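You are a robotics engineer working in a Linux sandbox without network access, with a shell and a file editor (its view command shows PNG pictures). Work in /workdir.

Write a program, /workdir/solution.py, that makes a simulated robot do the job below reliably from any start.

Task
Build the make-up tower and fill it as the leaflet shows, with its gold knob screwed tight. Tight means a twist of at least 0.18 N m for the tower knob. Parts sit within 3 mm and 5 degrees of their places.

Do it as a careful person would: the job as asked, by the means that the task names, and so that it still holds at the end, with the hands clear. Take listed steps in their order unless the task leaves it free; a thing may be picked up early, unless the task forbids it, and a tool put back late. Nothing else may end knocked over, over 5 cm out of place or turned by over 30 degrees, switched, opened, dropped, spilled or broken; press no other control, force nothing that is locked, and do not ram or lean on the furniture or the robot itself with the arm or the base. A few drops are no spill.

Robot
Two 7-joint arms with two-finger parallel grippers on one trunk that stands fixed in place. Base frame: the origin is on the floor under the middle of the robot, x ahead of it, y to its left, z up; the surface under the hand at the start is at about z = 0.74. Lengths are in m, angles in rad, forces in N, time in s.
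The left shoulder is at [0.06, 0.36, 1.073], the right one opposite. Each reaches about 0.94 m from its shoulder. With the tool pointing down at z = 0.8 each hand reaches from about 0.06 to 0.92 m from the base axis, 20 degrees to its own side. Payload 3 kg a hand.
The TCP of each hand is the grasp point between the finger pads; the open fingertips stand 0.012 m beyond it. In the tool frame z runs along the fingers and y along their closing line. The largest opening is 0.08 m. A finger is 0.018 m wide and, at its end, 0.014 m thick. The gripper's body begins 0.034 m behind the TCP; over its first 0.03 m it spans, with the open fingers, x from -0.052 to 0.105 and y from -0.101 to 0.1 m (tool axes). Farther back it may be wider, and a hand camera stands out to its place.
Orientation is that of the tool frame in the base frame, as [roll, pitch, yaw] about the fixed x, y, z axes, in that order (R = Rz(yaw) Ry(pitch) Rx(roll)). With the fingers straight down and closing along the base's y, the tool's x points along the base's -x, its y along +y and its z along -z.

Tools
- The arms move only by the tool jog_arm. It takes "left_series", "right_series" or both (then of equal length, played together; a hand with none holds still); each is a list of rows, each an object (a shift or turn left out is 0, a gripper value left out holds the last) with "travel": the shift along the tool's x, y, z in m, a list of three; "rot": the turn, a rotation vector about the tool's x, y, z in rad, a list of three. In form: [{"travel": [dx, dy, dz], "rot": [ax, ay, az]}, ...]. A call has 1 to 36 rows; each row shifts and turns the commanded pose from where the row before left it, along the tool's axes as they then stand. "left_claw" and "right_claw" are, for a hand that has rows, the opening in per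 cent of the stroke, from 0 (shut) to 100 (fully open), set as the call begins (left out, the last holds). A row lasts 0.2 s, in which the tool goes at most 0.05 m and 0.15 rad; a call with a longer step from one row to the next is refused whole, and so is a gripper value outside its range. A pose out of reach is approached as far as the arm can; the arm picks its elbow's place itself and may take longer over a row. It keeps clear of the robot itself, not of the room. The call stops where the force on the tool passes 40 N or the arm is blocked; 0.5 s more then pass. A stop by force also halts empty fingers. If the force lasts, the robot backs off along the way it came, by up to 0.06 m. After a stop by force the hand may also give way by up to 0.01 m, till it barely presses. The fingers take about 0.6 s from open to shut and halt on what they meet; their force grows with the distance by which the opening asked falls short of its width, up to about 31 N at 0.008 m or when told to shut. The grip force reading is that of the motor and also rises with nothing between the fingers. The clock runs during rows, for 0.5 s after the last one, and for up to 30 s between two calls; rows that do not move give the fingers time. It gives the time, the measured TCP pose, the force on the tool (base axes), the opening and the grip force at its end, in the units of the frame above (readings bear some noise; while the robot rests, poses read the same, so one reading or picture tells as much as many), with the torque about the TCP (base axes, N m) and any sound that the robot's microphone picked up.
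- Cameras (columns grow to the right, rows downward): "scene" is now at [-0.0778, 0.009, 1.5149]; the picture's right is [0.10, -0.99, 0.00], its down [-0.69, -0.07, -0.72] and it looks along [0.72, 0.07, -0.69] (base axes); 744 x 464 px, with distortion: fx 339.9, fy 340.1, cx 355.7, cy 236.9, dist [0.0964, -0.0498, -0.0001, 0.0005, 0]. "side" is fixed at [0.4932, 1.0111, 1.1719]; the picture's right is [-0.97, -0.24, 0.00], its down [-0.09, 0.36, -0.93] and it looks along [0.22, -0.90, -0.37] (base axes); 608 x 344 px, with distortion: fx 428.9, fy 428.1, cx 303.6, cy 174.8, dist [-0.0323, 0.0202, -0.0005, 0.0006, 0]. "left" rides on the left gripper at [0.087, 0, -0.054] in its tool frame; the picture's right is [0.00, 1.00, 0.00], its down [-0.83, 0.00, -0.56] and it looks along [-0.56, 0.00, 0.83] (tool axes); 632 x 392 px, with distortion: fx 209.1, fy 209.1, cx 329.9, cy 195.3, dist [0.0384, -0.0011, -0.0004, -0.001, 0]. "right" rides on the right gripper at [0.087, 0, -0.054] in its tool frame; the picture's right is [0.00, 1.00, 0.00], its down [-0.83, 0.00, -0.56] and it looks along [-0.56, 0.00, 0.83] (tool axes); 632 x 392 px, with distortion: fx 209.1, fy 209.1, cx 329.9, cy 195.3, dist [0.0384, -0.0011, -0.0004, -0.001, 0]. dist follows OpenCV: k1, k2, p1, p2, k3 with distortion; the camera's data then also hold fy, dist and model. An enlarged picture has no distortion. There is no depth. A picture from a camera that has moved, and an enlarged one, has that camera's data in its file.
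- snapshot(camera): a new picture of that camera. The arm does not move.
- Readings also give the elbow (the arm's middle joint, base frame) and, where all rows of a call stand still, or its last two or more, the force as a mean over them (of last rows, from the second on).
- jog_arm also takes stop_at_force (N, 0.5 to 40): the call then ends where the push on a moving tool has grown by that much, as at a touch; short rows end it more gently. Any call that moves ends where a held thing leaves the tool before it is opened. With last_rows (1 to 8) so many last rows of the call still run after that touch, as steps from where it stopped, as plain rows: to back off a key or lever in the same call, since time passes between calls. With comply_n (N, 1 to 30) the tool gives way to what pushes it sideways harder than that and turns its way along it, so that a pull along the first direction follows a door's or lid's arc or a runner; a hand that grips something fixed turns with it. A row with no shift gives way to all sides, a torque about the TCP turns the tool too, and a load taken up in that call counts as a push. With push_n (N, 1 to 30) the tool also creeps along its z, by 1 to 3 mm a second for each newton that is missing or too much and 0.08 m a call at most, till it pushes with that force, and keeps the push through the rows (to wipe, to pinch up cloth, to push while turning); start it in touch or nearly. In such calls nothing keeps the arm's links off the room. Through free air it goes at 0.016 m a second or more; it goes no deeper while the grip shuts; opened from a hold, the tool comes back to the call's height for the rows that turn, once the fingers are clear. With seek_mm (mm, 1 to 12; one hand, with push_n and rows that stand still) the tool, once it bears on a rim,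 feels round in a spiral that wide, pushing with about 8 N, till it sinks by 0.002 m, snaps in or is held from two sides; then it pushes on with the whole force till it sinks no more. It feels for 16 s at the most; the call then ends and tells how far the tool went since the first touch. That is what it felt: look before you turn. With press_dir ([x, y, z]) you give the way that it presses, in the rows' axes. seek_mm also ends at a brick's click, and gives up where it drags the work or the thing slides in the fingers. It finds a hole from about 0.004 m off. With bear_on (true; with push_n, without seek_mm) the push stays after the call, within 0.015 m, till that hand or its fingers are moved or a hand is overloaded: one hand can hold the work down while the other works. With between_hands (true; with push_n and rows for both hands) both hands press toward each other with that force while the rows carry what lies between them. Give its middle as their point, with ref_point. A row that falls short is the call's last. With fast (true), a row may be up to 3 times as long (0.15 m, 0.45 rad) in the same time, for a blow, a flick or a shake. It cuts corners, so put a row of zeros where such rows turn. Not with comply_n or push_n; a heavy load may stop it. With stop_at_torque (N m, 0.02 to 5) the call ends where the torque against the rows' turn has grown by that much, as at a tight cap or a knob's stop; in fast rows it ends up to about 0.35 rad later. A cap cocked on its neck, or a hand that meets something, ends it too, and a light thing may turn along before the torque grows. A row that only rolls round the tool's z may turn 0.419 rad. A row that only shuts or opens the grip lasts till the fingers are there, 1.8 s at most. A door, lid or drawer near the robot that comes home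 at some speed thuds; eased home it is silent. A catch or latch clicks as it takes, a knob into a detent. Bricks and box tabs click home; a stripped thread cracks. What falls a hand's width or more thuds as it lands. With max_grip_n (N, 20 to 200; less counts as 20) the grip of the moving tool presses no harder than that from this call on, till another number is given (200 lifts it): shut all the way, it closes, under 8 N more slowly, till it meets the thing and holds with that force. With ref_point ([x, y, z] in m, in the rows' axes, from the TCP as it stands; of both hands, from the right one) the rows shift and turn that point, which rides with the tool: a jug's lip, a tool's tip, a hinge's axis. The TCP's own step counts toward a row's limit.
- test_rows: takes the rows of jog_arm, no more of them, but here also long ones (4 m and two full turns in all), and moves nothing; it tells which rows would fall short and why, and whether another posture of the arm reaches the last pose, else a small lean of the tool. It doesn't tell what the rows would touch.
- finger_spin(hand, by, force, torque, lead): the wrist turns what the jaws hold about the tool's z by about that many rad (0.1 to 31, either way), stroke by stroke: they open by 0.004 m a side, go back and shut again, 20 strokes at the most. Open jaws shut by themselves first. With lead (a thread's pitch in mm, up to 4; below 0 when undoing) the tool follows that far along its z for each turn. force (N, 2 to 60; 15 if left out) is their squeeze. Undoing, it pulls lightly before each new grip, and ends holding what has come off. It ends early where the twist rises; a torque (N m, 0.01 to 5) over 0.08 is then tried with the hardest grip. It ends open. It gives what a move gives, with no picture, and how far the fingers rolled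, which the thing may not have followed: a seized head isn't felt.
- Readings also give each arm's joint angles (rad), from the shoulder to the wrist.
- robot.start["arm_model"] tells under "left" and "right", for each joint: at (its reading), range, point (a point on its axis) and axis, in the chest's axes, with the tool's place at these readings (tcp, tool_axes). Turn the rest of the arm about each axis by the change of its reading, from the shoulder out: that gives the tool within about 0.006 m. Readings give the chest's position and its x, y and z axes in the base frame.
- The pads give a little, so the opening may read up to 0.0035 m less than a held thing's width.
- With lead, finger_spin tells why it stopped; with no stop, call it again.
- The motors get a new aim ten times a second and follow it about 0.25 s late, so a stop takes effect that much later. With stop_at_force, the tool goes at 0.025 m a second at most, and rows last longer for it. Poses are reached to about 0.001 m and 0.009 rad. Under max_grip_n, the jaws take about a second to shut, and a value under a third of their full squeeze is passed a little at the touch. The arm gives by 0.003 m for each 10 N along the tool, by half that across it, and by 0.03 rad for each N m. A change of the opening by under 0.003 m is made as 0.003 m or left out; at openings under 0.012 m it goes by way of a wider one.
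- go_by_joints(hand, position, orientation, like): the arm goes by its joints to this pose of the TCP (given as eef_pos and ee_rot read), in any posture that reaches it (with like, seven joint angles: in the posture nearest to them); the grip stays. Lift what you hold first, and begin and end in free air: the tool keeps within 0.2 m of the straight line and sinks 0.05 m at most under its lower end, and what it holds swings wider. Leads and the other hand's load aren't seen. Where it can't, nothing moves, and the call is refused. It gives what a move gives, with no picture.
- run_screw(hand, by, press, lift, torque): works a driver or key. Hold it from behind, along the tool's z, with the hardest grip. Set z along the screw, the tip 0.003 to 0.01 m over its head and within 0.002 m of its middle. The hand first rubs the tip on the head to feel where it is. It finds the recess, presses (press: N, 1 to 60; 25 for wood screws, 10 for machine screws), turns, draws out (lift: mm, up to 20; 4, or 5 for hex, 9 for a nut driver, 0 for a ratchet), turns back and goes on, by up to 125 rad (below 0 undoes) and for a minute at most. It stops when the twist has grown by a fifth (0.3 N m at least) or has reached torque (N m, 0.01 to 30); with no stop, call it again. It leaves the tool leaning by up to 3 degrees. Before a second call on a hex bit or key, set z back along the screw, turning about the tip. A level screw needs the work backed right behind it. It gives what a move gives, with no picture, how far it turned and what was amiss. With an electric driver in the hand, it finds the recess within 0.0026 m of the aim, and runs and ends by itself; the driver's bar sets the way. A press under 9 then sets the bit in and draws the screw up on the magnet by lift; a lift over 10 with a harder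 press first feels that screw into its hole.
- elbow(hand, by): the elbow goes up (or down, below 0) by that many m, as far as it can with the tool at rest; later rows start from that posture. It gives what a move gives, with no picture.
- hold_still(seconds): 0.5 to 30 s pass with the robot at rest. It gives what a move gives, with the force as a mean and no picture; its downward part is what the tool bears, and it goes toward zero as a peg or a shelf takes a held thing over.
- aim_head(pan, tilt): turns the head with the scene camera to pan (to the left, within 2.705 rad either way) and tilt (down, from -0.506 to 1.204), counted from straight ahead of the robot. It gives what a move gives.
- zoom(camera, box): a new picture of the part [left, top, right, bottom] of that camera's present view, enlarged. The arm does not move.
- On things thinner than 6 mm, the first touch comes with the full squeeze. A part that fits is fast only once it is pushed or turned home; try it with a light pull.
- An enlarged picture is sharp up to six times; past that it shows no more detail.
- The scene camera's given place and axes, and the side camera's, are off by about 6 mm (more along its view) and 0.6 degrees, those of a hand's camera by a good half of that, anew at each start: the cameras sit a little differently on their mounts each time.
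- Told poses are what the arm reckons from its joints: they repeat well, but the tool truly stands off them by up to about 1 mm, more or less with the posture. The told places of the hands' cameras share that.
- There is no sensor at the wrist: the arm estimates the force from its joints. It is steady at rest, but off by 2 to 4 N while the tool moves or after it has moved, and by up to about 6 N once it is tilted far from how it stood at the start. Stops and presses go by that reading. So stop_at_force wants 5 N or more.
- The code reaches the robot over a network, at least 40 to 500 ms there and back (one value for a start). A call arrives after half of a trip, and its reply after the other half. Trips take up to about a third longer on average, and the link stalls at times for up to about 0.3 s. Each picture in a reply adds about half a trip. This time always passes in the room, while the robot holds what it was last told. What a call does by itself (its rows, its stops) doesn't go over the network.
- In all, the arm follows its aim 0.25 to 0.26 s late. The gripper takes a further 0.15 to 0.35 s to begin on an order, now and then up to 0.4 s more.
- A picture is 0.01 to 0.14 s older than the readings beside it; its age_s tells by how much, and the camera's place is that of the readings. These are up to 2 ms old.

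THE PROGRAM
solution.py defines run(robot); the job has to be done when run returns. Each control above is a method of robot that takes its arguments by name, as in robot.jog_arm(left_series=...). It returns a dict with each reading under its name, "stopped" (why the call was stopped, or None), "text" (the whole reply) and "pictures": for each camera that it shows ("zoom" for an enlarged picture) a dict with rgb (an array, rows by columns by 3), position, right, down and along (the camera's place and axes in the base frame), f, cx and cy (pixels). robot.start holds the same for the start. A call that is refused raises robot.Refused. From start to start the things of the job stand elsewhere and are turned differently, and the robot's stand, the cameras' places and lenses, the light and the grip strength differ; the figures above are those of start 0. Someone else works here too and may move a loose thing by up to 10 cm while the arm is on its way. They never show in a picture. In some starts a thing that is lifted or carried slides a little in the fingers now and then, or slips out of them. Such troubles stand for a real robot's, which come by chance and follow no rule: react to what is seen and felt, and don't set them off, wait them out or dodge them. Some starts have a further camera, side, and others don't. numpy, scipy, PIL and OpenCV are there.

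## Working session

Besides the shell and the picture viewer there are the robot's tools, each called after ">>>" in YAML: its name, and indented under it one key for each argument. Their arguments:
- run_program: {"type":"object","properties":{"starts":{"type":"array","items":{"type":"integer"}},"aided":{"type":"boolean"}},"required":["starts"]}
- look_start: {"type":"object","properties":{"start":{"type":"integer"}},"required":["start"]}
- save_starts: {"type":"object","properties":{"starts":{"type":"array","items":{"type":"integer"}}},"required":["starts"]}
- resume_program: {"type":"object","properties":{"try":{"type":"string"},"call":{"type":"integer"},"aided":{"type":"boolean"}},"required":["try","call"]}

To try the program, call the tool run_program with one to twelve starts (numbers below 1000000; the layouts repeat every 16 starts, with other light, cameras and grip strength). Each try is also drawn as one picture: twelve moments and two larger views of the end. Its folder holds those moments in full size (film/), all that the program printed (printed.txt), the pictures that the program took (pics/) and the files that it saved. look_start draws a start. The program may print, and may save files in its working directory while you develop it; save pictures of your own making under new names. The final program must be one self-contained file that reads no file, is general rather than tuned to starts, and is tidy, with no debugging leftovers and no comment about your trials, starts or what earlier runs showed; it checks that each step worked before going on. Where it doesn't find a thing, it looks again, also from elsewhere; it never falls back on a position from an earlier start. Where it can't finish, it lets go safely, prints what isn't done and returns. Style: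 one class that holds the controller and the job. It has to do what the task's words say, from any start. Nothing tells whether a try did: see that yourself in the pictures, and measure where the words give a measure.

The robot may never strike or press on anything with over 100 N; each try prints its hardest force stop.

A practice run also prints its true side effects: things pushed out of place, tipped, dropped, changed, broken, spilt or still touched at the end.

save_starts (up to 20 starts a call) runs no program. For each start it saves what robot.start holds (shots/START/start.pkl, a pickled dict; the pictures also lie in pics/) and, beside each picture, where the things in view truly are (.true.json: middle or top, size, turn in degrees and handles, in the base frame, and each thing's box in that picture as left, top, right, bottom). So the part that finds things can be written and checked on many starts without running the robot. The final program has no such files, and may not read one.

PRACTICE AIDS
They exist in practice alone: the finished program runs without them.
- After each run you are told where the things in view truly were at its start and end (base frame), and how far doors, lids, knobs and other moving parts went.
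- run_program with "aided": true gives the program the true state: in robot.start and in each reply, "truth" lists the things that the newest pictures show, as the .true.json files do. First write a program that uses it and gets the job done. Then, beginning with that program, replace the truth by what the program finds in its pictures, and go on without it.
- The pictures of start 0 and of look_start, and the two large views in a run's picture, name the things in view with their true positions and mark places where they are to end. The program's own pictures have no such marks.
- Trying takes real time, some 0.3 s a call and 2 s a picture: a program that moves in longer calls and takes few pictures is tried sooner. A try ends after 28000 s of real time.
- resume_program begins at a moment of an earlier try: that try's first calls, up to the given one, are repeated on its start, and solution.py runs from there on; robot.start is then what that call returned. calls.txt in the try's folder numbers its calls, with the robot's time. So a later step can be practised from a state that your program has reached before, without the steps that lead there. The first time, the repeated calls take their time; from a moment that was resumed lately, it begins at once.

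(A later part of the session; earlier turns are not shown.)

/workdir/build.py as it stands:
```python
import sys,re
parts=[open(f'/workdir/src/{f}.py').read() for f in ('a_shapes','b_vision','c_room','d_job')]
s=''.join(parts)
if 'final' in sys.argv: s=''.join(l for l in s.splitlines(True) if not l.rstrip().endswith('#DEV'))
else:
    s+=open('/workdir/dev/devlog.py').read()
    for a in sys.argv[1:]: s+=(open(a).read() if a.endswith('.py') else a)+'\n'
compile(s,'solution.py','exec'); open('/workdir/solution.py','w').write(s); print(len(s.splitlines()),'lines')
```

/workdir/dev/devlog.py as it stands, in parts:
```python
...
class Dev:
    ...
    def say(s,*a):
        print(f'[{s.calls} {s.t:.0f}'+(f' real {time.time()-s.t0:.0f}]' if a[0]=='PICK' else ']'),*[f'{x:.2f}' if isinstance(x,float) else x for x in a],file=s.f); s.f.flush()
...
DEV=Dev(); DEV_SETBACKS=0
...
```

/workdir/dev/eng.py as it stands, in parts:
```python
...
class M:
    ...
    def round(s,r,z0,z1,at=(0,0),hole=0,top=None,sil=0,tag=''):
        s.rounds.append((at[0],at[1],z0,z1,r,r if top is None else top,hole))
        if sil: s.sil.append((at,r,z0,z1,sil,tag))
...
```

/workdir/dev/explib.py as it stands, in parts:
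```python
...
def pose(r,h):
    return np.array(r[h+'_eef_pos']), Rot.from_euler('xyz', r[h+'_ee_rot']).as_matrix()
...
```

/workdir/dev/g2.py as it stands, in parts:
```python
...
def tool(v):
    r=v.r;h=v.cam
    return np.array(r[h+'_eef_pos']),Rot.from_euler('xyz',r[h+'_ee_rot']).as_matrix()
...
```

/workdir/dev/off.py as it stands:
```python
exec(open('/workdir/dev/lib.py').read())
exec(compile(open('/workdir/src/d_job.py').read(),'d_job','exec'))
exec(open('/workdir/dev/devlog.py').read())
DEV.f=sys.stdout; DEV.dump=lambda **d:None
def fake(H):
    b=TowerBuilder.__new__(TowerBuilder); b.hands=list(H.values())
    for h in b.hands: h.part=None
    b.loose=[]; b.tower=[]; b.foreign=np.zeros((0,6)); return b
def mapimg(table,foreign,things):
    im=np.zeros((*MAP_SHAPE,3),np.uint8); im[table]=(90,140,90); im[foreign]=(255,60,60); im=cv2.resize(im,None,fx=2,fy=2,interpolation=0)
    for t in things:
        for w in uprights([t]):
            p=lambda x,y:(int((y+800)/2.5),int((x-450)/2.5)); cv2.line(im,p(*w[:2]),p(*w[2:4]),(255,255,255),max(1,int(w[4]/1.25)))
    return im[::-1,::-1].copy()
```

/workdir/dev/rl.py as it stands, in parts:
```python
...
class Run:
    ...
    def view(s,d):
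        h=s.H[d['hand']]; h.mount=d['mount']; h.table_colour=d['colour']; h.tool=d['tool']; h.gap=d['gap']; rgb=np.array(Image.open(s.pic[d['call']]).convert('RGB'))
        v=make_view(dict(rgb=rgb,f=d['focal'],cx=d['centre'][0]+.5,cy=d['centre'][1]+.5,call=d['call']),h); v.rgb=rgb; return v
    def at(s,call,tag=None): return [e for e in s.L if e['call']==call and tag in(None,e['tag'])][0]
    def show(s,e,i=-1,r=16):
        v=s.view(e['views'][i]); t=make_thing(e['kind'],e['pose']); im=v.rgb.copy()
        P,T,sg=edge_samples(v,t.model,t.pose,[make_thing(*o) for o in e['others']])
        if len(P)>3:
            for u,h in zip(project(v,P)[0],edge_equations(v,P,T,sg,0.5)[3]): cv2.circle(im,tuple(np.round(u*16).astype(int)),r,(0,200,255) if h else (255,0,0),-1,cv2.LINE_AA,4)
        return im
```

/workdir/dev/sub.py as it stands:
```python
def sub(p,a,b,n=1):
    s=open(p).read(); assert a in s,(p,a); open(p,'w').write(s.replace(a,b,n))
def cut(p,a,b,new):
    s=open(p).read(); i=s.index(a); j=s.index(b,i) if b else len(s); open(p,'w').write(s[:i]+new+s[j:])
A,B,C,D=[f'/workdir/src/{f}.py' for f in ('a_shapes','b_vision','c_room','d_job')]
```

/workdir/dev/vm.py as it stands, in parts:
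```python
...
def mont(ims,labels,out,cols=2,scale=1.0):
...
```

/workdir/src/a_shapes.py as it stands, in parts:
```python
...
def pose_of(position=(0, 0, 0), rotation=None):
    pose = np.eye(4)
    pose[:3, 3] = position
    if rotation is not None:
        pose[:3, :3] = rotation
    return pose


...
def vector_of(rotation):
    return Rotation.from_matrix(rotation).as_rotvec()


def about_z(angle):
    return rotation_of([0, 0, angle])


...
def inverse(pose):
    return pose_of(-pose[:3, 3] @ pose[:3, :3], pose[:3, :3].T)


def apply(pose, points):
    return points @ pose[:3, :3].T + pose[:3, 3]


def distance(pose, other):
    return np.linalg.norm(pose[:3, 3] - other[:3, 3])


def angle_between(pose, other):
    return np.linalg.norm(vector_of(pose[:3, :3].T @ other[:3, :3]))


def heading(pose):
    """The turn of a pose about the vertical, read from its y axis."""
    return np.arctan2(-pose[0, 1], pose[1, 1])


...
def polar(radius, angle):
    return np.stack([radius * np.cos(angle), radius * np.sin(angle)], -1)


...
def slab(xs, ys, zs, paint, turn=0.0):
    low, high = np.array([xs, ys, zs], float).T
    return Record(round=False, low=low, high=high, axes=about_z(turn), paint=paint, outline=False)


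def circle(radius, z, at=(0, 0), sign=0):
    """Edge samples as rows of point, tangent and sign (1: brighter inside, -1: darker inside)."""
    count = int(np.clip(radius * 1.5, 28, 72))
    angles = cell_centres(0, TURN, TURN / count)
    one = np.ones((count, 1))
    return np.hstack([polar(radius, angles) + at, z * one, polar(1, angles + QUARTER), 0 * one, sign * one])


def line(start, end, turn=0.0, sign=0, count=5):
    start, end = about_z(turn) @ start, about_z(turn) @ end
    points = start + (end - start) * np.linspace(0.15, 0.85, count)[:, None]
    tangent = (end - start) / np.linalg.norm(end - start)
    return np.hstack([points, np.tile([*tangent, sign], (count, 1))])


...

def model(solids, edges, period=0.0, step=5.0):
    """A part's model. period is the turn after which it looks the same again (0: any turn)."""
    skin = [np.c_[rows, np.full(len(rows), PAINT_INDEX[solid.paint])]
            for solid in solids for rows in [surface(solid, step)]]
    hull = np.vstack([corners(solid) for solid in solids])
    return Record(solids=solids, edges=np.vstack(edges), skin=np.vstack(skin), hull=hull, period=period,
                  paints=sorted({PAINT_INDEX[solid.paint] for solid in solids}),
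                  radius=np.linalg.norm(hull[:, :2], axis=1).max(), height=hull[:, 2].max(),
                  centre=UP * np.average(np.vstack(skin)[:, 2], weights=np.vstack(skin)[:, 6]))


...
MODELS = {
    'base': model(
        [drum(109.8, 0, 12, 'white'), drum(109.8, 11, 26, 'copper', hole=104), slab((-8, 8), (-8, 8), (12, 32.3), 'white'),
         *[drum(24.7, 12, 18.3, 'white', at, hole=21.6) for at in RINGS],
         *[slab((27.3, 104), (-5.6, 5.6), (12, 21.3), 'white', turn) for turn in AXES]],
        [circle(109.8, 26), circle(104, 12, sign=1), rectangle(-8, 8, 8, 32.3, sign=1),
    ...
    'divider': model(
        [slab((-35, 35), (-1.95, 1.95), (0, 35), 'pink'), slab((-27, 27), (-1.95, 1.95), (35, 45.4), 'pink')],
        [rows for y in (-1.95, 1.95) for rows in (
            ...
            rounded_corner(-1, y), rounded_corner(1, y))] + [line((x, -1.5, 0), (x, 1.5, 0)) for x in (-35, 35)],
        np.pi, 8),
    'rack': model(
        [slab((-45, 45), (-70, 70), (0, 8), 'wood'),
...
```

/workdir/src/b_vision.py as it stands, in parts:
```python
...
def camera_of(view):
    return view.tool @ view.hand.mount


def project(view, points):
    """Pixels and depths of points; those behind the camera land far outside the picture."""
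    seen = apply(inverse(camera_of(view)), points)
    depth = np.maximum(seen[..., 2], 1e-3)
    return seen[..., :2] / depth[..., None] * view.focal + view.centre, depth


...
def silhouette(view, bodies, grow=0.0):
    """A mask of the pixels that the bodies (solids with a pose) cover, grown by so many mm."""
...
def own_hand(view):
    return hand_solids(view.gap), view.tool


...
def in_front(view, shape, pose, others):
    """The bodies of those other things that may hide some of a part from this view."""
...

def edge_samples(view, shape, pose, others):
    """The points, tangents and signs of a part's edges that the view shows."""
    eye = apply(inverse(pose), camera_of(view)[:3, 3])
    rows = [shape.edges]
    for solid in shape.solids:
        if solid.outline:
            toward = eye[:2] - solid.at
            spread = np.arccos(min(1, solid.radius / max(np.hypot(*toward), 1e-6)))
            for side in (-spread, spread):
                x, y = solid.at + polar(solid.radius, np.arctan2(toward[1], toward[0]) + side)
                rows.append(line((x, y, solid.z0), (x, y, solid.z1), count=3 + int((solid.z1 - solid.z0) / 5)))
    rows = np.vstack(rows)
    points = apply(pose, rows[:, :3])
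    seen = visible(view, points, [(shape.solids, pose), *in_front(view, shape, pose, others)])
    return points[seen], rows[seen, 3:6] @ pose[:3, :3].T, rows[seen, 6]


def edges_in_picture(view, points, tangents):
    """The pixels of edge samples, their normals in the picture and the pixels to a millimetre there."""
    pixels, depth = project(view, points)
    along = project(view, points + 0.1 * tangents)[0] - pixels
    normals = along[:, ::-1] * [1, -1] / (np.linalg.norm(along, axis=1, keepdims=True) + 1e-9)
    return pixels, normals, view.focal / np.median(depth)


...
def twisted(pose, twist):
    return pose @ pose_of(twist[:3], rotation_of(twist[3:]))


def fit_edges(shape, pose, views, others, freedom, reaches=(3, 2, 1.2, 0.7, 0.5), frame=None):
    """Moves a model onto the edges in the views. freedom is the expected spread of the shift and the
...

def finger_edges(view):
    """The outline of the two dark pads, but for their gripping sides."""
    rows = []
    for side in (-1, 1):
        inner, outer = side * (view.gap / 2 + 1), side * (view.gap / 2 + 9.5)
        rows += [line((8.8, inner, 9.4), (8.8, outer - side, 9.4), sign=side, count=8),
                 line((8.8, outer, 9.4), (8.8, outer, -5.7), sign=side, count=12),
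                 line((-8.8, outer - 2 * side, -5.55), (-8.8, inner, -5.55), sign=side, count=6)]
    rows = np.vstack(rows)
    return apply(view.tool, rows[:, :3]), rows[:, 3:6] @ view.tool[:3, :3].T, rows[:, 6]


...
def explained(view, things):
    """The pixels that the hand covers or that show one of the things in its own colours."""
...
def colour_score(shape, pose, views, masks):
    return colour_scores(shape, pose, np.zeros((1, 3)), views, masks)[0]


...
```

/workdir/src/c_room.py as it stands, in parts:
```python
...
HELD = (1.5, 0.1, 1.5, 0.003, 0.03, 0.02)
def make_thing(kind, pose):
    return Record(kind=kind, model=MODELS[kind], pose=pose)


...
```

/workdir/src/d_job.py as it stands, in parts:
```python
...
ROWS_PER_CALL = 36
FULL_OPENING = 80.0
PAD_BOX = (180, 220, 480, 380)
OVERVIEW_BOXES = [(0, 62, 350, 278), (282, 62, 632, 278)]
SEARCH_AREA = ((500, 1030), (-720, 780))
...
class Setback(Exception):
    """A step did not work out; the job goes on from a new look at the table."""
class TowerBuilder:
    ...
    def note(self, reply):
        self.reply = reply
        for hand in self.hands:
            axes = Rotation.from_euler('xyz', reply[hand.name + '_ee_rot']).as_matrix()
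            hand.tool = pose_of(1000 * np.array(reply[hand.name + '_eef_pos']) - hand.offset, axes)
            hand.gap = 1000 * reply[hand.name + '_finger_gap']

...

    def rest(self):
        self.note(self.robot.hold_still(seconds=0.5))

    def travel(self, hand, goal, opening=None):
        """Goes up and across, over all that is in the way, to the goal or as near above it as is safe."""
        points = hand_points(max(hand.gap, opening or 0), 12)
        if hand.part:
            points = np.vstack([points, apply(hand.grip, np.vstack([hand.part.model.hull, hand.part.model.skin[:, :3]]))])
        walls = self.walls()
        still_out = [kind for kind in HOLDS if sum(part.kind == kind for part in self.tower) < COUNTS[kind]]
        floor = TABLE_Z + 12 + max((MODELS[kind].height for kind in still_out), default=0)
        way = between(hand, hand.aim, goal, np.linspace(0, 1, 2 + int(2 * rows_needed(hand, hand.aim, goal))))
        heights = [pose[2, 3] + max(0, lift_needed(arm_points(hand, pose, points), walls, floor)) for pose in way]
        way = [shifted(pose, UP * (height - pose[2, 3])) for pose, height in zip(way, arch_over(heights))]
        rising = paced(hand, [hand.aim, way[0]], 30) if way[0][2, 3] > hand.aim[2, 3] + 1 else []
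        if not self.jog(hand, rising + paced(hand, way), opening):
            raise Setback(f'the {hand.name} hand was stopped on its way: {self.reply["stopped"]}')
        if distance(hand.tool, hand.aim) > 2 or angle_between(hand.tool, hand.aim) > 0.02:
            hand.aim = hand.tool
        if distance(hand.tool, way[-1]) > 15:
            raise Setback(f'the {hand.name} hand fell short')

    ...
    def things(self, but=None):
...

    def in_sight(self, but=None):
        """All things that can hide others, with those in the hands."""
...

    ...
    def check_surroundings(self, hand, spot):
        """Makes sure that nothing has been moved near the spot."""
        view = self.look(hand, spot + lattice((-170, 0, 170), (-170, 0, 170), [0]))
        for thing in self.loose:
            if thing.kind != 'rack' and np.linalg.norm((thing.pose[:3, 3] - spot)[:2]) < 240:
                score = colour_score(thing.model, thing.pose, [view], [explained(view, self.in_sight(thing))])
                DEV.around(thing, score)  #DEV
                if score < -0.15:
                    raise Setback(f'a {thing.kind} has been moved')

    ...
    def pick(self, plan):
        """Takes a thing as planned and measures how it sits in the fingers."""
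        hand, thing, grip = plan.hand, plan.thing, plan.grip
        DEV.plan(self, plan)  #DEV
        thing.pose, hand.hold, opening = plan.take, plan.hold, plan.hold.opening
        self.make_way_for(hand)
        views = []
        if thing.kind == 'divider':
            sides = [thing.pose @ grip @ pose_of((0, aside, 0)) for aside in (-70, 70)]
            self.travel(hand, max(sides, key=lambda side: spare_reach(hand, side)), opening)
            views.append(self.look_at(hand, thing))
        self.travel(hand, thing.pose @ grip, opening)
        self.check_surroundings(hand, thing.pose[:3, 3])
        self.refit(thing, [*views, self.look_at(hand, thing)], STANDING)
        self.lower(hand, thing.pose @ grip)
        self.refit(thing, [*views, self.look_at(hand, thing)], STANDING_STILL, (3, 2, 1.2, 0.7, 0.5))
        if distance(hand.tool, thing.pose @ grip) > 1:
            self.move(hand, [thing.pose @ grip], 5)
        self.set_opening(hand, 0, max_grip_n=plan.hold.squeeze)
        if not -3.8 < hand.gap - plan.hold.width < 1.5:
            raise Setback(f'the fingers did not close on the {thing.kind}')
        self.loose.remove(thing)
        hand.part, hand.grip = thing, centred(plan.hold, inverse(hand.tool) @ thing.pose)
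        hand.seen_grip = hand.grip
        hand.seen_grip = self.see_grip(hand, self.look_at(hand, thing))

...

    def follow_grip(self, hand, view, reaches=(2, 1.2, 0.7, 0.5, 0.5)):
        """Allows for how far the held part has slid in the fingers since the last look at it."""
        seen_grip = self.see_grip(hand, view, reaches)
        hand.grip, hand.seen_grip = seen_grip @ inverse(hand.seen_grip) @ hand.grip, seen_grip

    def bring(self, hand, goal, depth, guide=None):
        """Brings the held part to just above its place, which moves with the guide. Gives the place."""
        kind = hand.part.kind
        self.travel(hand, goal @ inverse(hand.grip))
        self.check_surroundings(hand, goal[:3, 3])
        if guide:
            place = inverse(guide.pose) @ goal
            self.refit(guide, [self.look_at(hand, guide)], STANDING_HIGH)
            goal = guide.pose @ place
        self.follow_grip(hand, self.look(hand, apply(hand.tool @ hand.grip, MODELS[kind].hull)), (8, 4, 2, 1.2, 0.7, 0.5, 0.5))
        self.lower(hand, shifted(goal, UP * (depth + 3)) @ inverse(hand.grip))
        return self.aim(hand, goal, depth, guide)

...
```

```bash
cd /workdir; for s in 0 1 8; do grep -B3 SETBACK runs/014_start$s/log.txt | cut -c1-170; done; echo; sed -n '/PICK divider/,$p' runs/014_start2/log.txt | grep -v around | cut -c1-150
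```

```text
[133 218]   grip pot d [ 1.99 -0.03 -1.09] [-3. -5. -0.] z 739.33 sup 0.84 83
[134 221]   jog l 14 [704.  12. 887.] err [-0.77 -0.85 -0.79] [1. 4. 1.] F [0.6 1.1 2.2] gap 40.60 {} 
[136 222]   around knob [ 733. -178.] -0.20
[136 222] SETBACK a knob has been moved
[82 138]   grip base d [ 0.27 -0.24 -0.1 ] [-7.  1. -2.] z 740.07 sup 0.63 470
[83 141]   jog r 11 [667. -11. 889.] err [-0.26 -0.05 -0.52] [-6. -5. -4.] F [ 1.1  0.2 -8.1] gap 15.90 {} 
[85 142]   around pot [785. 105.] -0.41
[85 142] SETBACK a pot has been moved
[128 258]   grip base d [-0.18  0.03 -0.02] [ 2.  1. -0.] z 740.40 sup 0.60 456
[129 264]   jog r 21 [667.  18. 890.] err [ 0.27 -0.4  -0.07] [-2. -0.  5.] F [-1.   1.4 -9.1] gap 16.00 {} 
[131 265]   around pot [697. 206.] -0.20
[131 265] SETBACK a pot has been moved

[208 318 real 350] PICK divider left [655. 510. 748.] -> [673.  97. 752.] cost 5.67 tilt 0.00 yaws 0.26 -1.57
[209 322]   jog r 16 [ 450. -480. 1150.] err [ 0.08 -2.18 -0.24] [-2. -4. -2.] F [ 0.7  1.4 -1.3] gap 80.10 {'claw': 100.0} 
[210 325]   jog l 10 [637. 577. 912.] err [ 0.8  -0.24 -0.17] [-1.  2.  3.] F [0.7 0.5 0. ] gap 29.60 {'claw': 20.0} 
[213 328]   jog l 4 [655. 510. 867.] err [ 0.34 -0.26 -0.08] [-3.  1.  3.] F [0.1 0.3 1.5] gap 15.60 {'claw': 20.0} 
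[217 330]   refit divider d [ 0.03 -0.27 -0.05] [-1.  0. -2.] z 747.97 sup 0.98 129
[218 334]   jog l 10 [655. 510. 784.] err [-0.27  0.47 -0.92] [-3.  1. -0.] F [ 1.5 -0.6  3.6] gap 15.60 {'orce': 9} 
[220 336]   refit divider d [-0.04  0.06  0.12] [0. 0. 1.] z 748.09 sup 0.98 119
[221 337]   jog l 1 [655. 510. 784.] err [-0.27  0.37 -0.82] [-3.  1.  2.] F [ 1.2 -0.5  3.2] gap 3.90 {'ip_n': 200, 'claw': 0.0} 
[223 338]   grip divider d [-5.49 -0.11  1.7 ] [-0. 71.  6.] z 749.90 sup 0.92 52
[224 343]   jog l 22 [673.  97. 890.] err [-1.47 -0.04 -2.06] [-1.  5.  0.] F [ 0.2 -0.4 -0.5] gap 3.90 {} 
[228 346]   refit base d [-0.3   0.36 -0.33] [-0. -0. -1.] z 740.06 sup 0.71 382
[230 347]   grip divider d [-0.39  0.01 -0.19] [ 0. 25. -0.] z 854.33 sup 0.97 63
[231 352]   jog l 11 [673.  98. 801.] err [-0.84 -0.72 -0.25] [-3.  0.  2.] F [0.3 0.5 3. ] gap 3.90 {'orce': 9} 
[233 353]   grip divider d [-0.81 -0.05  0.31] [ 0.  8. -1.] z 767.17 sup 1.00 68
[233 353]   refit base d [-0.35  0.09  0.12] [-0.  0.  1.] z 740.18 sup 0.65 167
[234 354]   jog l 1 [673.  98. 800.] err [-0.47 -1.01  0.17] [ 2. -1.  6.] F [-0.5  0.4  1.5] gap 3.90 {} 
[235 357]   jog l 12 [673.  98. 782.] err [ 0.13 -0.21  5.67] [-1.  7.  3.] F [-1.   0.9 10.1] gap 3.90 {'orce': 10} 
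[235 357]  PRESS divider [-0.02  0.15  0.67] [ 1.  7. -3.] F [-0.9 -1.  10.1]
[236 358]   jog l 1 [673.  98. 788.] err [-0.37 -0.11  0.2 ] [3. 1. 4.] F [1.1 0.  0.3] gap 3.90 {} 
[237 359]   jog l 1 [673.  98. 788.] err [-0.37 -0.11  0.2 ] [ 3. -1.  4.] F [ 0.7 -0.5 -0.2] gap 16.10 {'claw': 20.0} 
[238 361]   jog l 6 [673.  98. 867.] err [-0.77 -0.71  0.42] [ 3. -1.  4.] F [ 0.2 -0.5  0.4] gap 16.10 {} 
[240 362]   refit divider d [-1.39 -0.58  0.82] [-0. -3.  2.] z 753.08 sup 0.98 64
[240 362 real 396] PICK divider left [664. 476. 748.] -> [673. -34. 752.] cost 5.70 tilt 0.00 yaws 0.26 -1.57
[241 366]   jog l 16 [646. 544. 867.] err [ 1.07 -0.1  -0.78] [ 8. -3.  6.] F [-1.  -0.4  1.1] gap 16.10 {'claw': 20.0} 
[244 369]   jog l 4 [664. 476. 867.] err [ 0.71 -0.22 -0.38] [ 4. -3.  8.] F [1.9 0.4 1.7] gap 16.10 {'claw': 20.0} 
[248 372]   refit divider d [ 0.08 -0.29  0.21] [-1.  0. -1.] z 748.21 sup 0.99 129
[249 376]   jog l 10 [664. 476. 784.] err [ 0.76 -0.59 -0.96] [ 4. -1.  7.] F [ 0.7 -0.2  2.1] gap 16.10 {'orce': 9} 
[251 377]   refit divider d [-0.07  0.08  0.13] [-0. -0.  1.] z 748.34 sup 0.99 119
[252 378]   jog l 1 [664. 476. 784.] err [ 0.95 -0.75 -0.69] [ 4. -3.  8.] F [ 0.8 -0.2  2.1] gap 16.10 {} 
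[253 379]   jog l 1 [664. 476. 784.] err [ 0.95 -0.75 -0.69] [ 5. -3. -1.] F [ 0.5 -0.1  2.9] gap 3.90 {'ip_n': 200, 'claw': 0.0} 
[255 380]   grip divider d [-4.95 -0.11  2.05] [-1. 64.  6.] z 750.40 sup 0.91 57
[256 386]   jog l 22 [674. -35. 890.] err [-0.65 -0.74  0.2 ] [ 4. -0.  2.] F [0.6 1.  0.7] gap 3.90 {} 
[260 388]   refit base d [ 0.27 -0.   -0.05] [ 1.  1. -2.] z 740.13 sup 0.84 358
[262 390]   grip divider d [ 3.42 -0.06  1.72] [  3. -42.  -8.] z 859.01 sup 0.98 61
[263 394]   jog l 11 [674. -33. 798.] err [-0.93 -0.9   0.63] [5. 0. 7.] F [ 2.2 -0.9  0.7] gap 3.90 {'orce': 9} 
[265 396]   grip divider d [ 0.1   0.05 -0.08] [ 1. -6.  1.] z 767.97 sup 0.97 61
[265 396]   refit base d [0.17 0.08 0.3 ] [-0. -0.  1.] z 740.43 sup 0.78 241
[266 397]   jog l 1 [674. -33. 799.] err [-0.95 -0.55  0.55] [ 3. -5.  6.] F [ 2.2 -0.9  0.7] gap 3.90 {} 
[267 400]   jog l 12 [674. -33. 781.] err [-0.75 -2.55  7.75] [-4. -9.  8.] F [-0.1 -1.4  3. ] gap 3.90 {'orce': 10} stopped in row 12 (left hand): th
[267 400]  PRESS divider [ 2.87 -0.65  2.76] [ 3. -9. -8.] F [ 1.4 -0.1  3. ]
[268 401]   jog l 4 [674. -33. 799.] err [-0.65  1.35 -0.65] [ 6.  3. -6.] F [0.7 0.2 0.1] gap 3.90 {} 
[270 402]   grip divider d [-0.03  0.04  0.28] [ 1. -4. -1.] z 767.39 sup 1.00 61
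[270 402]   refit base d [-1.03 -0.78  0.05] [ 1.  0. -2.] z 740.48 sup 0.73 237
[271 403]   jog l 1 [673. -32. 799.] err [-0.53  1.49 -0.19] [ 6.  7. -7.] F [-0.7  0.7  0.4] gap 3.90 {} 
[272 406]   jog l 12 [673. -32. 781.] err [ 0.07  0.89 14.61] [ 1.  9. -7.] F [0.2 0.5 1.9] gap 3.90 {'orce': 10} stopped in row 7 (left hand): the fo
[272 406]  PRESS divider [-1.2   0.08  9.6 ] [-0.  9.  7.] F [-0.5   0.21  1.9 ]
[273 406]   jog l 1 [673. -32. 799.] err [-1.23  1.09 -0.29] [0. 0. 2.] F [-0.3 -0.1  1.4] gap 3.90 {} 
[275 408]   grip divider d [-0.03  0.04 -0.13] [ -0. -12.   1.] z 766.96 sup 0.97 62
[275 408]   refit base d [0.   0.17 0.01] [-0.  0. -2.] z 740.49 sup 0.78 233
[276 409]   jog l 1 [673. -33. 799.] err [-0.53  1.2  -0.27] [ 0. -2. -0.] F [ 0.9 -1.1  1. ] gap 3.90 {} 
[277 411]   jog l 12 [673. -33. 781.] err [-0.33  0.5  14.23] [ 0. -0. -0.] F [1.  0.7 0.9] gap 3.90 {'orce': 10} stopped in row 8 (left hand): the fo
[277 411]  PRESS divider [-0.49 -0.33  9.23] [-0. -0.  0.] F [-0.69  1.    0.9 ]
[278 412]   jog l 1 [673. -33. 799.] err [-0.43  0.3  -0.27] [ 0. -2. -0.] F [ 2.1 -1.1  0.7] gap 3.90 {} 
[280 413]   grip divider d [ 0.12 -0.13  0.55] [-2. -6.  0.] z 767.65 sup 1.00 62
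[280 413]   refit base d [0.05 0.05 0.09] [-1.  0. -0.] z 740.57 sup 0.72 244
[281 414]   jog l 1 [673. -33. 798.] err [-0.34 -0.07  0.22] [ 3. -2.  4.] F [0.6 0.4 1.6] gap 3.90 {} 
[282 416]   jog l 12 [673. -33. 780.] err [-0.04 -0.87 12.92] [-0.  5.  1.] F [0.9 0.3 1.3] gap 3.90 {'orce': 10} stopped in row 9 (left hand): the fo
[282 416]  PRESS divider [ 0.7  -0.04  7.92] [ 0.  5. -1.] F [-0.3  0.9  1.3]
[283 418]   jog l 3 [673. -33. 798.] err [-0.64  1.03  0.52] [-0. -2.  1.] F [ 0.3 -0.2 -0.5] gap 3.90 {} 
[285 419]   grip divider d [-0.74  0.03  0.64] [ 0. -4.  1.] z 768.42 sup 0.98 62
[285 419]   refit base d [-0.2  -0.08 -0.17] [-0.  0.  0.] z 740.40 sup 0.79 235
[286 420]   jog l 1 [673. -34. 797.] err [-0.56  0.9  -0.11] [-0. -6.  1.] F [0.9 0.9 1.8] gap 3.90 {} 
[286 420] SETBACK the divider does not go into its place
[287 425]   jog l 21 [ 450.  480. 1150.] err [ 1.3   3.9  -2.45] [4. 2. 3.] F [ 0.7 -0.5  0.9] gap 3.90 {} 
```

```bash
cd /workdir; cat > /tmp/v.py <<'E'
exec(open('/workdir/dev/rl.py').read())
R=Run('014_start2'); 
es=[R.at(251,'refit'),R.at(255,'grip'),R.at(262,'grip'),R.at(265,'grip')]
ims=[R.show(e) for e in es]; e=dict(es[1]); e['pose']=e['before']; ims.insert(1,R.show(e))
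print([i.shape for i in ims])
mont(ims,range(5),'/tmp/m.png',3,1.0)
E
python /tmp/v.py
```

```text
[(389, 632, 3), (389, 632, 3), (389, 632, 3), (389, 632, 3), (389, 632, 3)]
```

View /tmp/m.png

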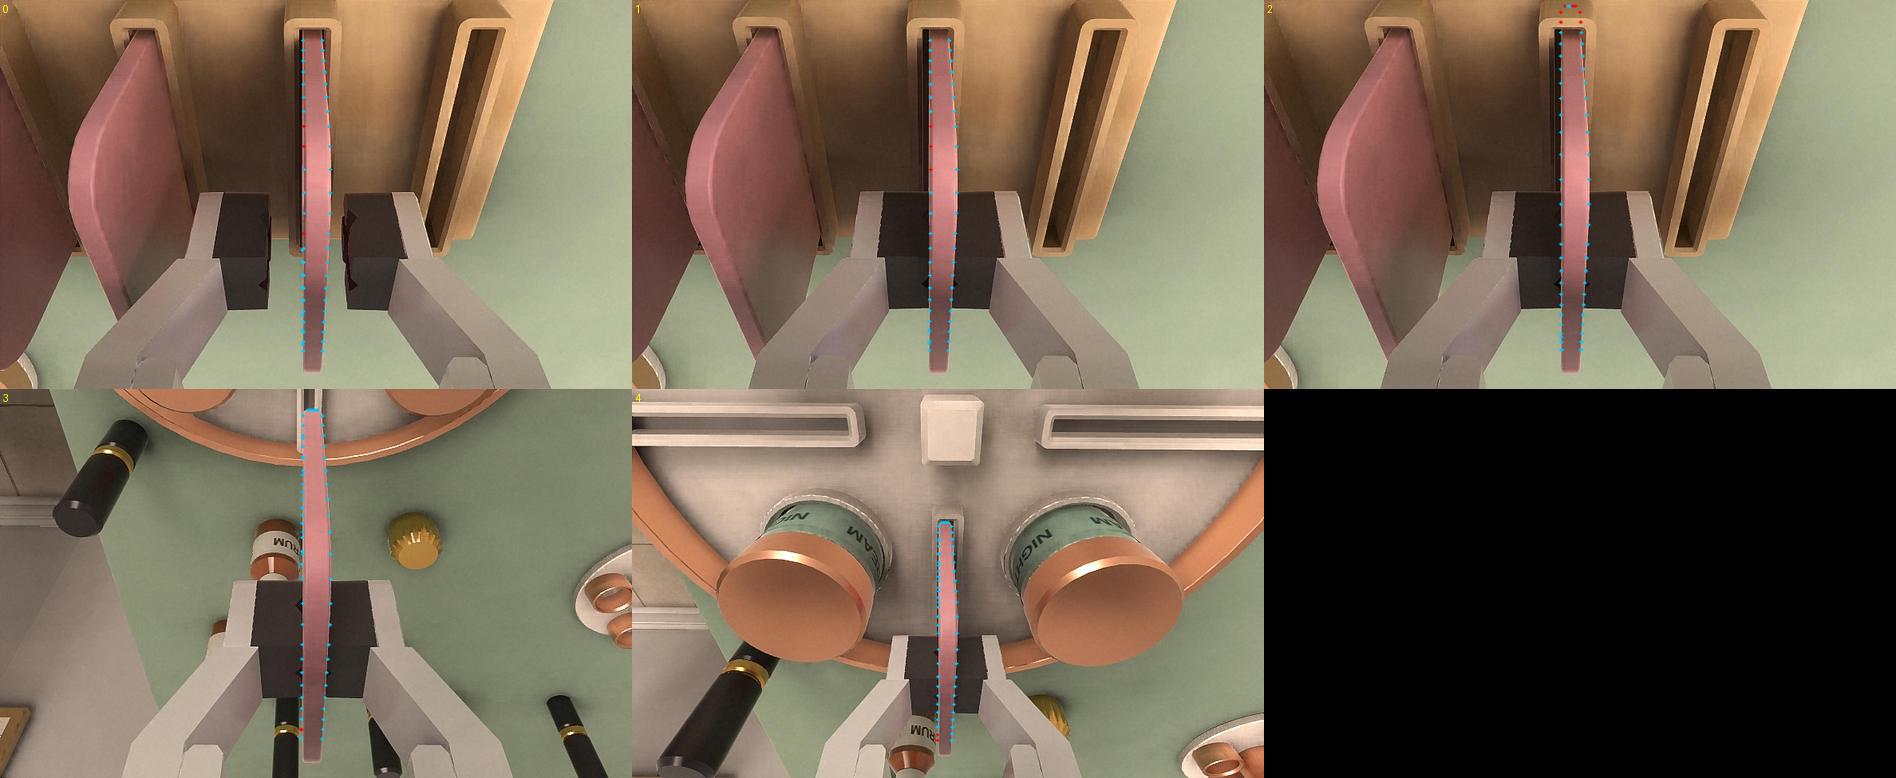

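```bash
cd /workdir; cat > /tmp/v.py <<'E'
exec(open('/workdir/dev/rl.py').read())
ims=[np.array(Image.open(Run(r).pic[c]).convert('RGB')) for r,c in (('014_start0',136),('014_start1',85),('014_start8',131))]
R=Run('014_start3'); ims.append(R.show([e for e in R.L if e['tag']=='refit'][-1]))
mont(ims,range(5),'/tmp/m.png',2,1.2)
E
python /tmp/v.py; grep -h "survey\|PICK" runs/014_start0/log.txt | cut -c1-250; for s in 3 5; do tail -n 12 runs/014_start$s/log.txt | cut -c1-150; done
```

```text
[44 68] survey bas85/93 (32/37) lar73/88 (19/4) sma68/80 (9/31) rac55/97 (32/75) div[0.34 0.28 0.13 0.38] col75/87 (15/32) pot81/83 pot79/84 pot73/89 pot82/79 (43/39) lip64/84 lip63/81 lip59/78 lip52/84 bot72/89 bot73/83 bot67/83 bot62/87 kno71/87 mi
[44 68 real 95] PICK pot left [605.  94. 741.] -> [622. 322. 740.] cost 0.00 tilt 0.00 yaws -1.31 -0.79
[70 124 real 142] PICK lipstick right [660. -45. 741.] -> [762. -98. 740.] cost 0.00 tilt 0.00 yaws 1.31 1.05
[96 162 real 177] PICK base left [778. 111. 741.] -> [658.  58. 740.] cost 0.09 tilt 0.00 yaws -1.56 -1.57
[122 202 real 221] PICK pot left [612. 227. 741.] -> [704.  12. 752.] cost 2.25 tilt 0.00 yaws -1.05 -1.31
[258 365]   grip divider d [-0.61  0.02  0.97] [  1. -14.   3.] z 857.21 sup 0.97 65
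[259 370]   jog l 11 [672. -74. 800.] err [-1.88 -0.11  0.59] [ 4. -4.  1.] F [-1.8  0.9  0.6] gap 4.00 {'orce': 9} 
[261 371]   grip divider d [-0.66  0.13 -0.68] [ 2. 36. -2.] z 766.12 sup 0.91 74
[261 371]   refit base d [-0.09 -0.13  0.34] [ 1. -0.  0.] z 740.26 sup 0.69 241
[262 372]   jog l 1 [672. -73. 801.] err [-2.04  0.32  0.05] [5. 4. 3.] F [-1.2  0.1  1.2] gap 4.00 {} 
[263 375]   jog l 12 [672. -73. 783.] err [-0.34  0.42  6.25] [1. 4. 0.] F [1.9 0.  1.6] gap 4.00 {'orce': 10} stopped in row 12 (left hand): the forc
[263 375]  PRESS divider [-0.56 -0.36  1.25] [-1.  4. -0.] F [-0.01  1.9   1.6 ]
[264 376]   jog l 1 [672. -73. 790.] err [-1.8 -0.4 -0.5] [0. 0. 0.] F [-0.8 -0.1  1.9] gap 16.00 {'claw': 20.0} 
[265 378]   jog l 6 [672. -73. 867.] err [-1.5  -0.6  -0.23] [ 0.  0. -0.] F [-3.9  0.9  0.8] gap 16.00 {} 
[267 379]   refit divider d [-3.38 -0.69  0.65] [-2. -2.  5.] z 752.89 sup 0.73 73
[267 379] SETBACK the divider does not sit in its place
[268 383]   jog l 17 [ 450.  480. 1150.] err [1.5  0.4  0.51] [-1.  1.  8.] F [-1.3 -0.1 -0.7] gap 79.80 {'claw': 100.0} 
[216 306]  PRESS divider [-1.86  0.96 11.22] [-0.  2.  0.] F [-1.6   1.09 -0.4 ]
[217 307]   jog l 1 [663.  67. 800.] err [-1.12 -0.13 -0.37] [ 0.  2. -0.] F [0.6 2.2 0.2] gap 3.90 {} 
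[219 308]   grip divider d [-0.83  0.02 -0.42] [-0.  5.  1.] z 765.05 sup 1.00 61
[219 308]   refit base d [-0.02 -0.07 -0.1 ] [ 1. -1.  0.] z 739.99 sup 0.59 184
[220 309]   jog l 1 [663.  66. 801.] err [-0.56 -0.43  0.22] [2. 0. 7.] F [ 1.3  0.8 -0.6] gap 3.90 {} 
[221 312]   jog l 12 [663.  66. 783.] err [-0.46 -1.83  6.02] [-2.  3.  6.] F [ 2.3 -1.7  2.2] gap 3.90 {'orce': 10} stopped in row 12 (left hand): th
[221 312]  PRESS divider [ 1.72 -0.4   1.01] [ 2.  3. -6.] F [1.68 2.32 2.2 ]
[222 314]   jog l 1 [662.  64. 789.] err [-0.3  1.6 -0.6] [ 2. -0. -0.] F [0.4 1.  1.5] gap 16.00 {'claw': 20.0} 
[223 315]   jog l 6 [662.  64. 867.] err [-0.5  1.8 -0.4] [-0. -0. -0.] F [ 1.7  1.4 -2.2] gap 16.00 {} 
[225 316]   refit divider d [-2.05 -0.55  0.64] [-4. -5. -7.] z 752.47 sup 0.95 62
[225 316] SETBACK the divider does not sit in its place
[226 320]   jog l 15 [ 450.  480. 1150.] err [-0.5   1.5  -0.87] [ 2. -2. -5.] F [ 1.3  0.2 -1. ] gap 79.80 {'claw': 100.0} 
```

View /tmp/m.png

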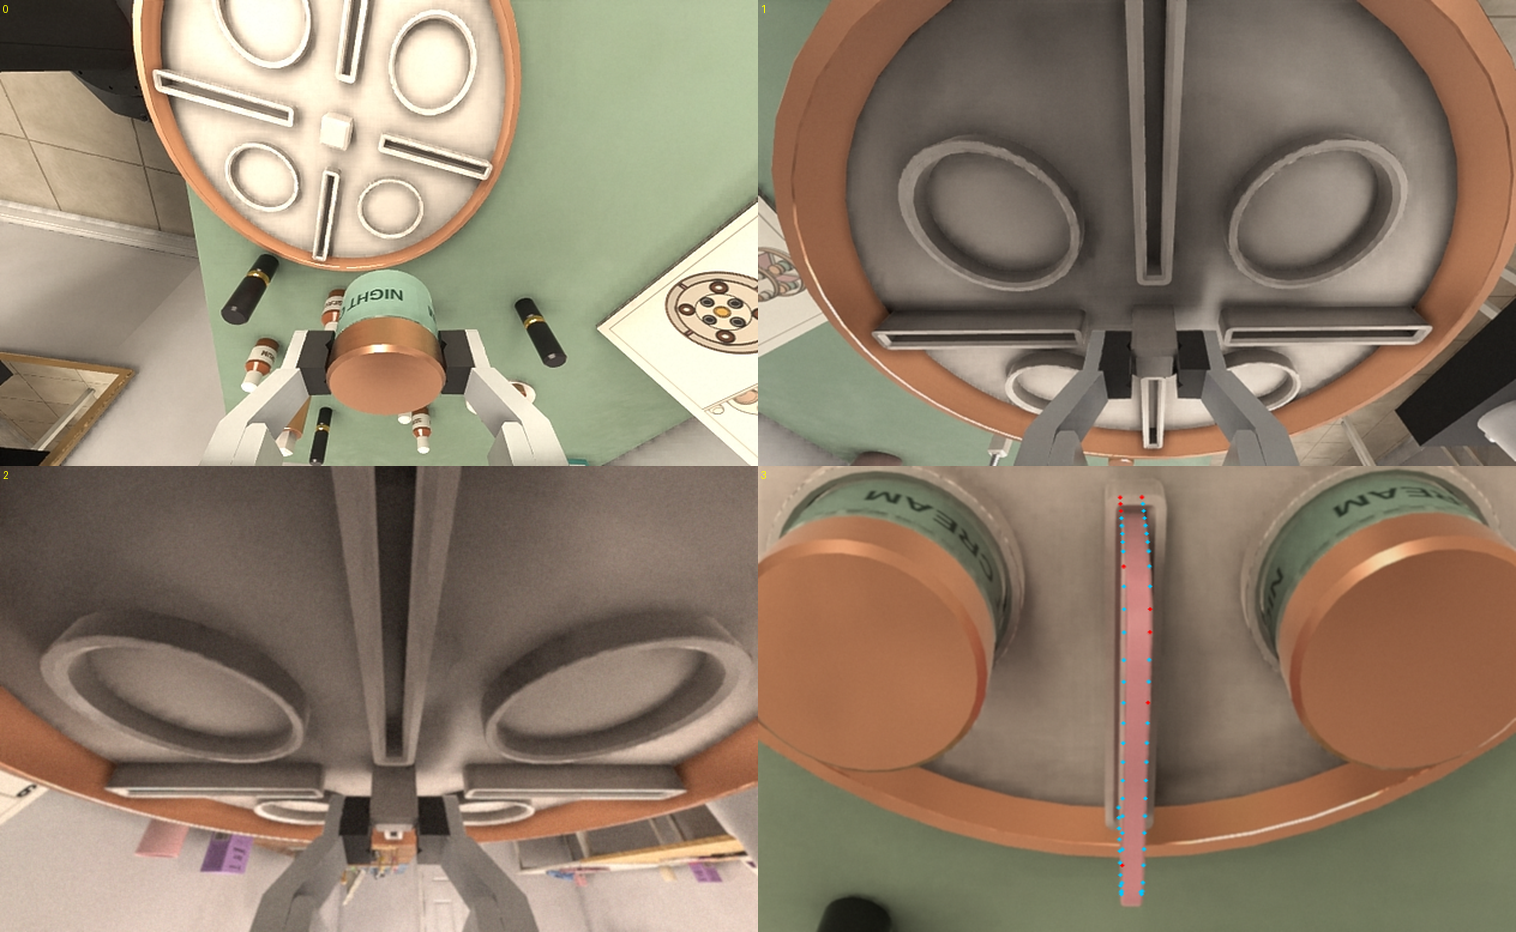

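```bash
cd /workdir; cat > /tmp/e.py <<'E'
exec(open('/workdir/dev/sub.py').read())
sub(A,'''def model(solids, edges, period=0.0, step=5.0):
    """A part's model. period is the turn after which it looks the same again (0: any turn)."""''','''def model(solids, edges, period=0.0, step=5.0, shoulders=()):
    """A part's model. period is the turn after which it looks the same again (0: any turn);
    shoulders are a plate's rounded corners as x, z and radius."""''')
sub(A,"hull=hull, period=period,\n","hull=hull, period=period, shoulders=shoulders,\n")
sub(A,"slab((-27, 27), (-1.95, 1.95), (35, 45.4), 'pink')","slab((-23.2, 23.2), (-1.95, 1.95), (35, 45.4), 'pink')")
sub(A,"        np.pi, 8),\n    'rack'","        np.pi, 8, [(-23.2, 33.6, 11.8), (23.2, 33.6, 11.8)]),\n    'rack'")
cut(B,"def edge_samples(","    points = apply(pose, rows[:, :3])",'''def grazing_points(centre, radius, eye):
    """Where the eye's rays touch a circle."""
    toward = eye - centre
    spread = np.arccos(min(1, radius / max(np.hypot(*toward), 1e-6)))
    return centre + polar(radius, np.arctan2(toward[1], toward[0]) + np.array([-spread, spread]))


def edge_samples(view, shape, pose, others):
    """The points, tangents and signs of a part's edges that the view shows."""
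    eye = apply(inverse(pose), camera_of(view)[:3, 3])
    rows = [shape.edges]
    for solid in shape.solids:
        if solid.outline:
            rows += [line((x, y, solid.z0), (x, y, solid.z1), count=3 + int((solid.z1 - solid.z0) / 5))
                     for x, y in grazing_points(solid.at, solid.radius, eye[:2])]
    for *centre, radius in shape.shoulders:
        rows += [line((x, -1.5, z), (x, 1.5, z)) for x, z in grazing_points(np.array(centre), radius, eye[::2])]
    rows = np.vstack(rows)
''')
sub(B,"def finger_edges(view):",'''def apparent_move(view, shape, pose, new_pose):
    """The farthest that a part's edges move across themselves in the view between two poses, in mm."""
    points, tangents, _ = edge_samples(view, shape, pose, [])
    pixels, normals, _ = edges_in_picture(view, points, tangents)
    moved, depth = project(view, apply(new_pose @ inverse(pose), points))
    return np.abs(((moved - pixels) * normals).sum(1) * depth / view.focal).max()


def finger_edges(view):''')
sub(D,"        self.reply = reply\n","        self.reply, self.at_rest = reply, False\n")
cut(D,"    def rest(self","    def travel",'''    def rest(self):
        """Lets the arms come to rest, and allows for where they stand off their aims by more than their play."""
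        if not self.at_rest:
            self.note(self.robot.hold_still(seconds=0.5))
            self.at_rest = True
            for hand in self.hands:
                error = inverse(hand.aim) @ hand.tool
                error = np.r_[error[:3, 3], vector_of(error[:3, :3])]
                hand.aim = twisted(hand.aim, error - np.clip(error, -ARM_PLAY, ARM_PLAY))

''')
sub(D,"FULL_OPENING = 80.0\n","FULL_OPENING = 80.0\nARM_PLAY = np.array([0.4, 0.4, 0.5, 0.005, 0.005, 0.005])\n")
sub(D,"""        if distance(hand.tool, hand.aim) > 2 or angle_between(hand.tool, hand.aim) > 0.02:
            hand.aim = hand.tool
""","")
sub(D,"""                score = colour_score(thing.model, thing.pose, [view], [explained(view, self.in_sight(thing))])
""","""                hidden = silhouette(view, [own_hand(view), *in_front(view, thing.model, thing.pose, self.in_sight(thing))], 2)
                score = colour_score(thing.model, thing.pose, [view], [hidden])
""")
cut(D,"        hand.seen_grip = hand.grip\n","    def bring(",'''
    def follow_grip(self, hand, view, reaches=(2, 1.2, 0.7, 0.5, 0.5)):
        """Allows for any slide of the held part in the fingers that the view shows."""
        part = hand.part
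        part.pose = hand.tool @ hand.grip
        frame = pose_of(hand.tool[:3, 3], about_z(heading(hand.tool)))
        freedom = np.array(HELD) * [1, 1, 1, 1, 1, part.model.period > 0]
        fit = fit_edges(part.model, part.pose, [view], self.things(), freedom, reaches, frame)
        DEV.fit(self, 'grip', part, [view], fit, frame)  #DEV
        if fit.support < 0.4:
            raise Setback(f'the {part.kind} does not sit in the fingers as it should')
        DEV.say('    slid', apparent_move(view, part.model, part.pose, fit.pose))  #DEV
        if apparent_move(view, part.model, part.pose, fit.pose) > 0.9:
            hand.grip = inverse(hand.tool) @ fit.pose

''')
E
python /tmp/e.py; python build.py; cat > /tmp/v.py <<'E'
exec(open('/workdir/dev/rl.py').read())
for r in ('014_start2','014_start3','014_start5','014_start0','014_start1'):
    R=Run(r); last=None
    for e in R.L:
        if e['tag']!='grip': continue
        v=R.view(e['views'][0]); m=MODELS[e['kind']]
        if last is None or last[0]!=e['kind'] or e['before'][2,3]<750 and e['call']>last[2]+12: last=(e['kind'],inverse(v.tool)@e['before'],e['call']); continue
        p=v.tool@last[1]; fr=pose_of(v.tool[:3,3],about_z(heading(v.tool)))
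        f=fit_edges(m,p,[v],[make_thing(*o) for o in e['others']],np.array(HELD)*[1,1,1,1,1,m.period>0],(8,4,2,1.2,.7,.5,.5),fr)
        print(r[-2:],e['call'],e['kind'],((f.pose-p)[:3,3]@fr[:3,:3]).round(2),(1000*vector_of(f.pose[:3,:3]@p[:3,:3].T)@fr[:3,:3]).round(),round(f.support,2),round(apparent_move(v,m,p,f.pose),2))
E
python /tmp/v.py
```

```text
1567 lines
t2 61 pot [ 1.7  -0.02 -0.77] [ 1. -5.  0.] 0.76 0.83
t2 64 pot [ 1.88 -0.09 -0.89] [ 1. -5.  0.] 0.84 0.93
t2 88 base [ 0.39 -0.13 -0.24] [-4.  1. -1.] 0.72 0.93
t2 91 base [ 0.48 -0.13 -0.23] [-4. -1. -1.] 0.68 1.05
t2 115 pot [ 1.41 -0.37 -0.91] [-6. -4. -0.] 0.84 0.77
t2 118 pot [ 1.3  -0.24 -0.88] [-3. -4.  0.] 0.84 0.63
t2 143 pot [ 0.49 -0.18 -0.6 ] [-3.  2. -0.] 0.82 0.48
t2 146 pot [ 1.08  0.2  -0.92] [ 2. -0.  0.] 0.82 0.57
t2 171 pot [ 1.52  0.1  -1.02] [10. -3. -0.] 0.85 0.71
t2 174 pot [ 2.02  0.13 -1.17] [ 5. -7. -0.] 0.82 0.8
t2 198 pot [ 1.81  0.01 -0.97] [ 2. -4. -0.] 0.8 0.79
t2 201 pot [ 1.78 -0.04 -0.95] [ 2. -4. -0.] 0.85 0.79
t2 230 divider [-1.48 -0.06  1.44] [ 0. 74.  5.] 1.0 0.67
t2 233 divider [-6.07 -0.16  1.49] [-0. 77.  4.] 1.0 3.23
t2 262 divider [-1.13 -0.15  3.64] [ 2.  6. -2.] 0.97 0.79
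t2 265 divider [-1.99 -0.03  2.36] [ 2. 26.  3.] 1.0 0.38
t2 270 divider [-0.93 -0.06  3.29] [ 4. 13. -2.] 1.0 0.74
t2 275 divider [-0.92 -0.03  2.89] [ 3.  6. -0.] 0.98 0.47
t2 280 divider [-0.85 -0.12  3.17] [ 1. 10.  2.] 0.98 0.69
t2 285 divider [-1.71 -0.13  4.22] [2. 5. 0.] 0.98 0.2
t3 61 pot [ 1.24  0.14 -0.71] [-0. -0. -0.] 0.91 0.55
t3 64 pot [ 1.26  0.1  -0.65] [-1. -2. -0.] 0.9 0.57
t3 88 bottle [ 0.19 -0.89  0.12] [-16.  -2.   0.] 0.94 0.9
t3 91 bottle [ 0.19 -0.78  0.19] [-14.  -4.   0.] 0.97 0.78
t3 113 base [-0.06 -0.09  0.1 ] [-0. -1.  3.] 0.68 0.41
t3 116 base [-0.05 -0.13  0.05] [-1. -1.  3.] 0.67 0.39
t3 140 pot [ 1.93 -0.11 -0.82] [ 1. -6. -0.] 0.85 0.92
t3 143 pot [ 1.59 -0.21 -0.69] [ 0. -4. -0.] 0.85 0.82
t3 170 pot [ 1.3   0.15 -0.8 ] [ 1. -2.  0.] 0.84 0.5
t3 173 pot [ 1.22  0.14 -0.79] [ 1. -2.  0.] 0.89 0.45
t3 199 pot [ 1.56  0.32 -0.46] [ 5. -3. -0.] 0.9 0.94
t3 202 pot [ 1.43  0.21 -0.45] [ 2. -2. -0.] 0.86 0.85
t3 228 pot [ 1.41 -0.11 -0.9 ] [-8. -1. -0.] 0.8 0.56
t3 231 pot [ 1.35 -0.   -0.85] [-1. -1. -0.] 0.8 0.56
t3 258 divider [ 0.67 -0.05 -0.39] [-3.  4. -3.] 0.89 0.46
t3 261 divider [-0.58 -0.11  0.06] [-2. 41.  3.] 0.82 0.75
t5 61 base [ 0.01  0.03 -0.13] [ 2. -3. -1.] 0.68 0.47
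t5 64 base [ 0.01  0.02 -0.15] [ 2. -3. -0.] 0.68 0.44
t5 90 pot [ 1.15  0.37 -0.63] [-2. -0. -0.] 0.74 0.72
t5 93 pot [ 2.12  0.07 -1.21] [-0. -1. -0.] 0.8 0.93
t5 118 pot [ 1.33  0.18 -0.64] [-0. -4. -0.] 0.82 0.66
t5 121 pot [ 1.4   0.22 -0.67] [ 2. -3. -0.] 0.82 0.7
t5 147 pot [-0.15 -0.46  0.02] [3. 2. 0.] 0.85 0.58
t5 150 pot [ 1.19 -0.04 -0.12] [4. 1. 0.] 0.75 0.56
t5 176 pot [ 1.25 -0.1  -0.  ] [1. 1. 0.] 0.73 0.68
t5 179 pot [ 1.58  0.29 -0.01] [ 4. -1. -0.] 0.79 0.83
t5 206 divider [-2.05 -0.17  1.8 ] [-1. 62. -3.] 0.99 0.31
t5 209 divider [-2.52  0.01  1.83] [ 0. 50.  1.] 1.0 0.33
t5 214 divider [-2.11  0.05  2.5 ] [ 0. 22.  3.] 0.99 1.73
t5 219 divider [-2.62 -0.14  2.92] [-2. -7. -2.] 0.96 2.32
t0 61 pot [ 1.8  -0.27 -0.78] [-4. -3.  0.] 0.84 0.92
t0 64 pot [ 2.24 -0.17 -1.01] [-1. -5.  0.] 0.83 1.06
t0 87 lipstick [ 0.06 -0.05  0.09] [ 0. -1. -0.] 0.98 0.13
t0 90 lipstick [-0.02  0.02  0.18] [ 2. -2. -0.] 0.97 0.16
t0 113 base [-0.16  0.07 -0.1 ] [1. 1. 3.] 0.71 0.39
t0 116 base [-0.14  0.12 -0.07] [1. 1. 2.] 0.7 0.38
t1 61 pot [ 1.6   0.06 -0.72] [ 3. -2.  0.] 0.79 0.8
t1 64 pot [ 1.86  0.14 -0.81] [ 5. -4.  0.] 0.84 0.92
```

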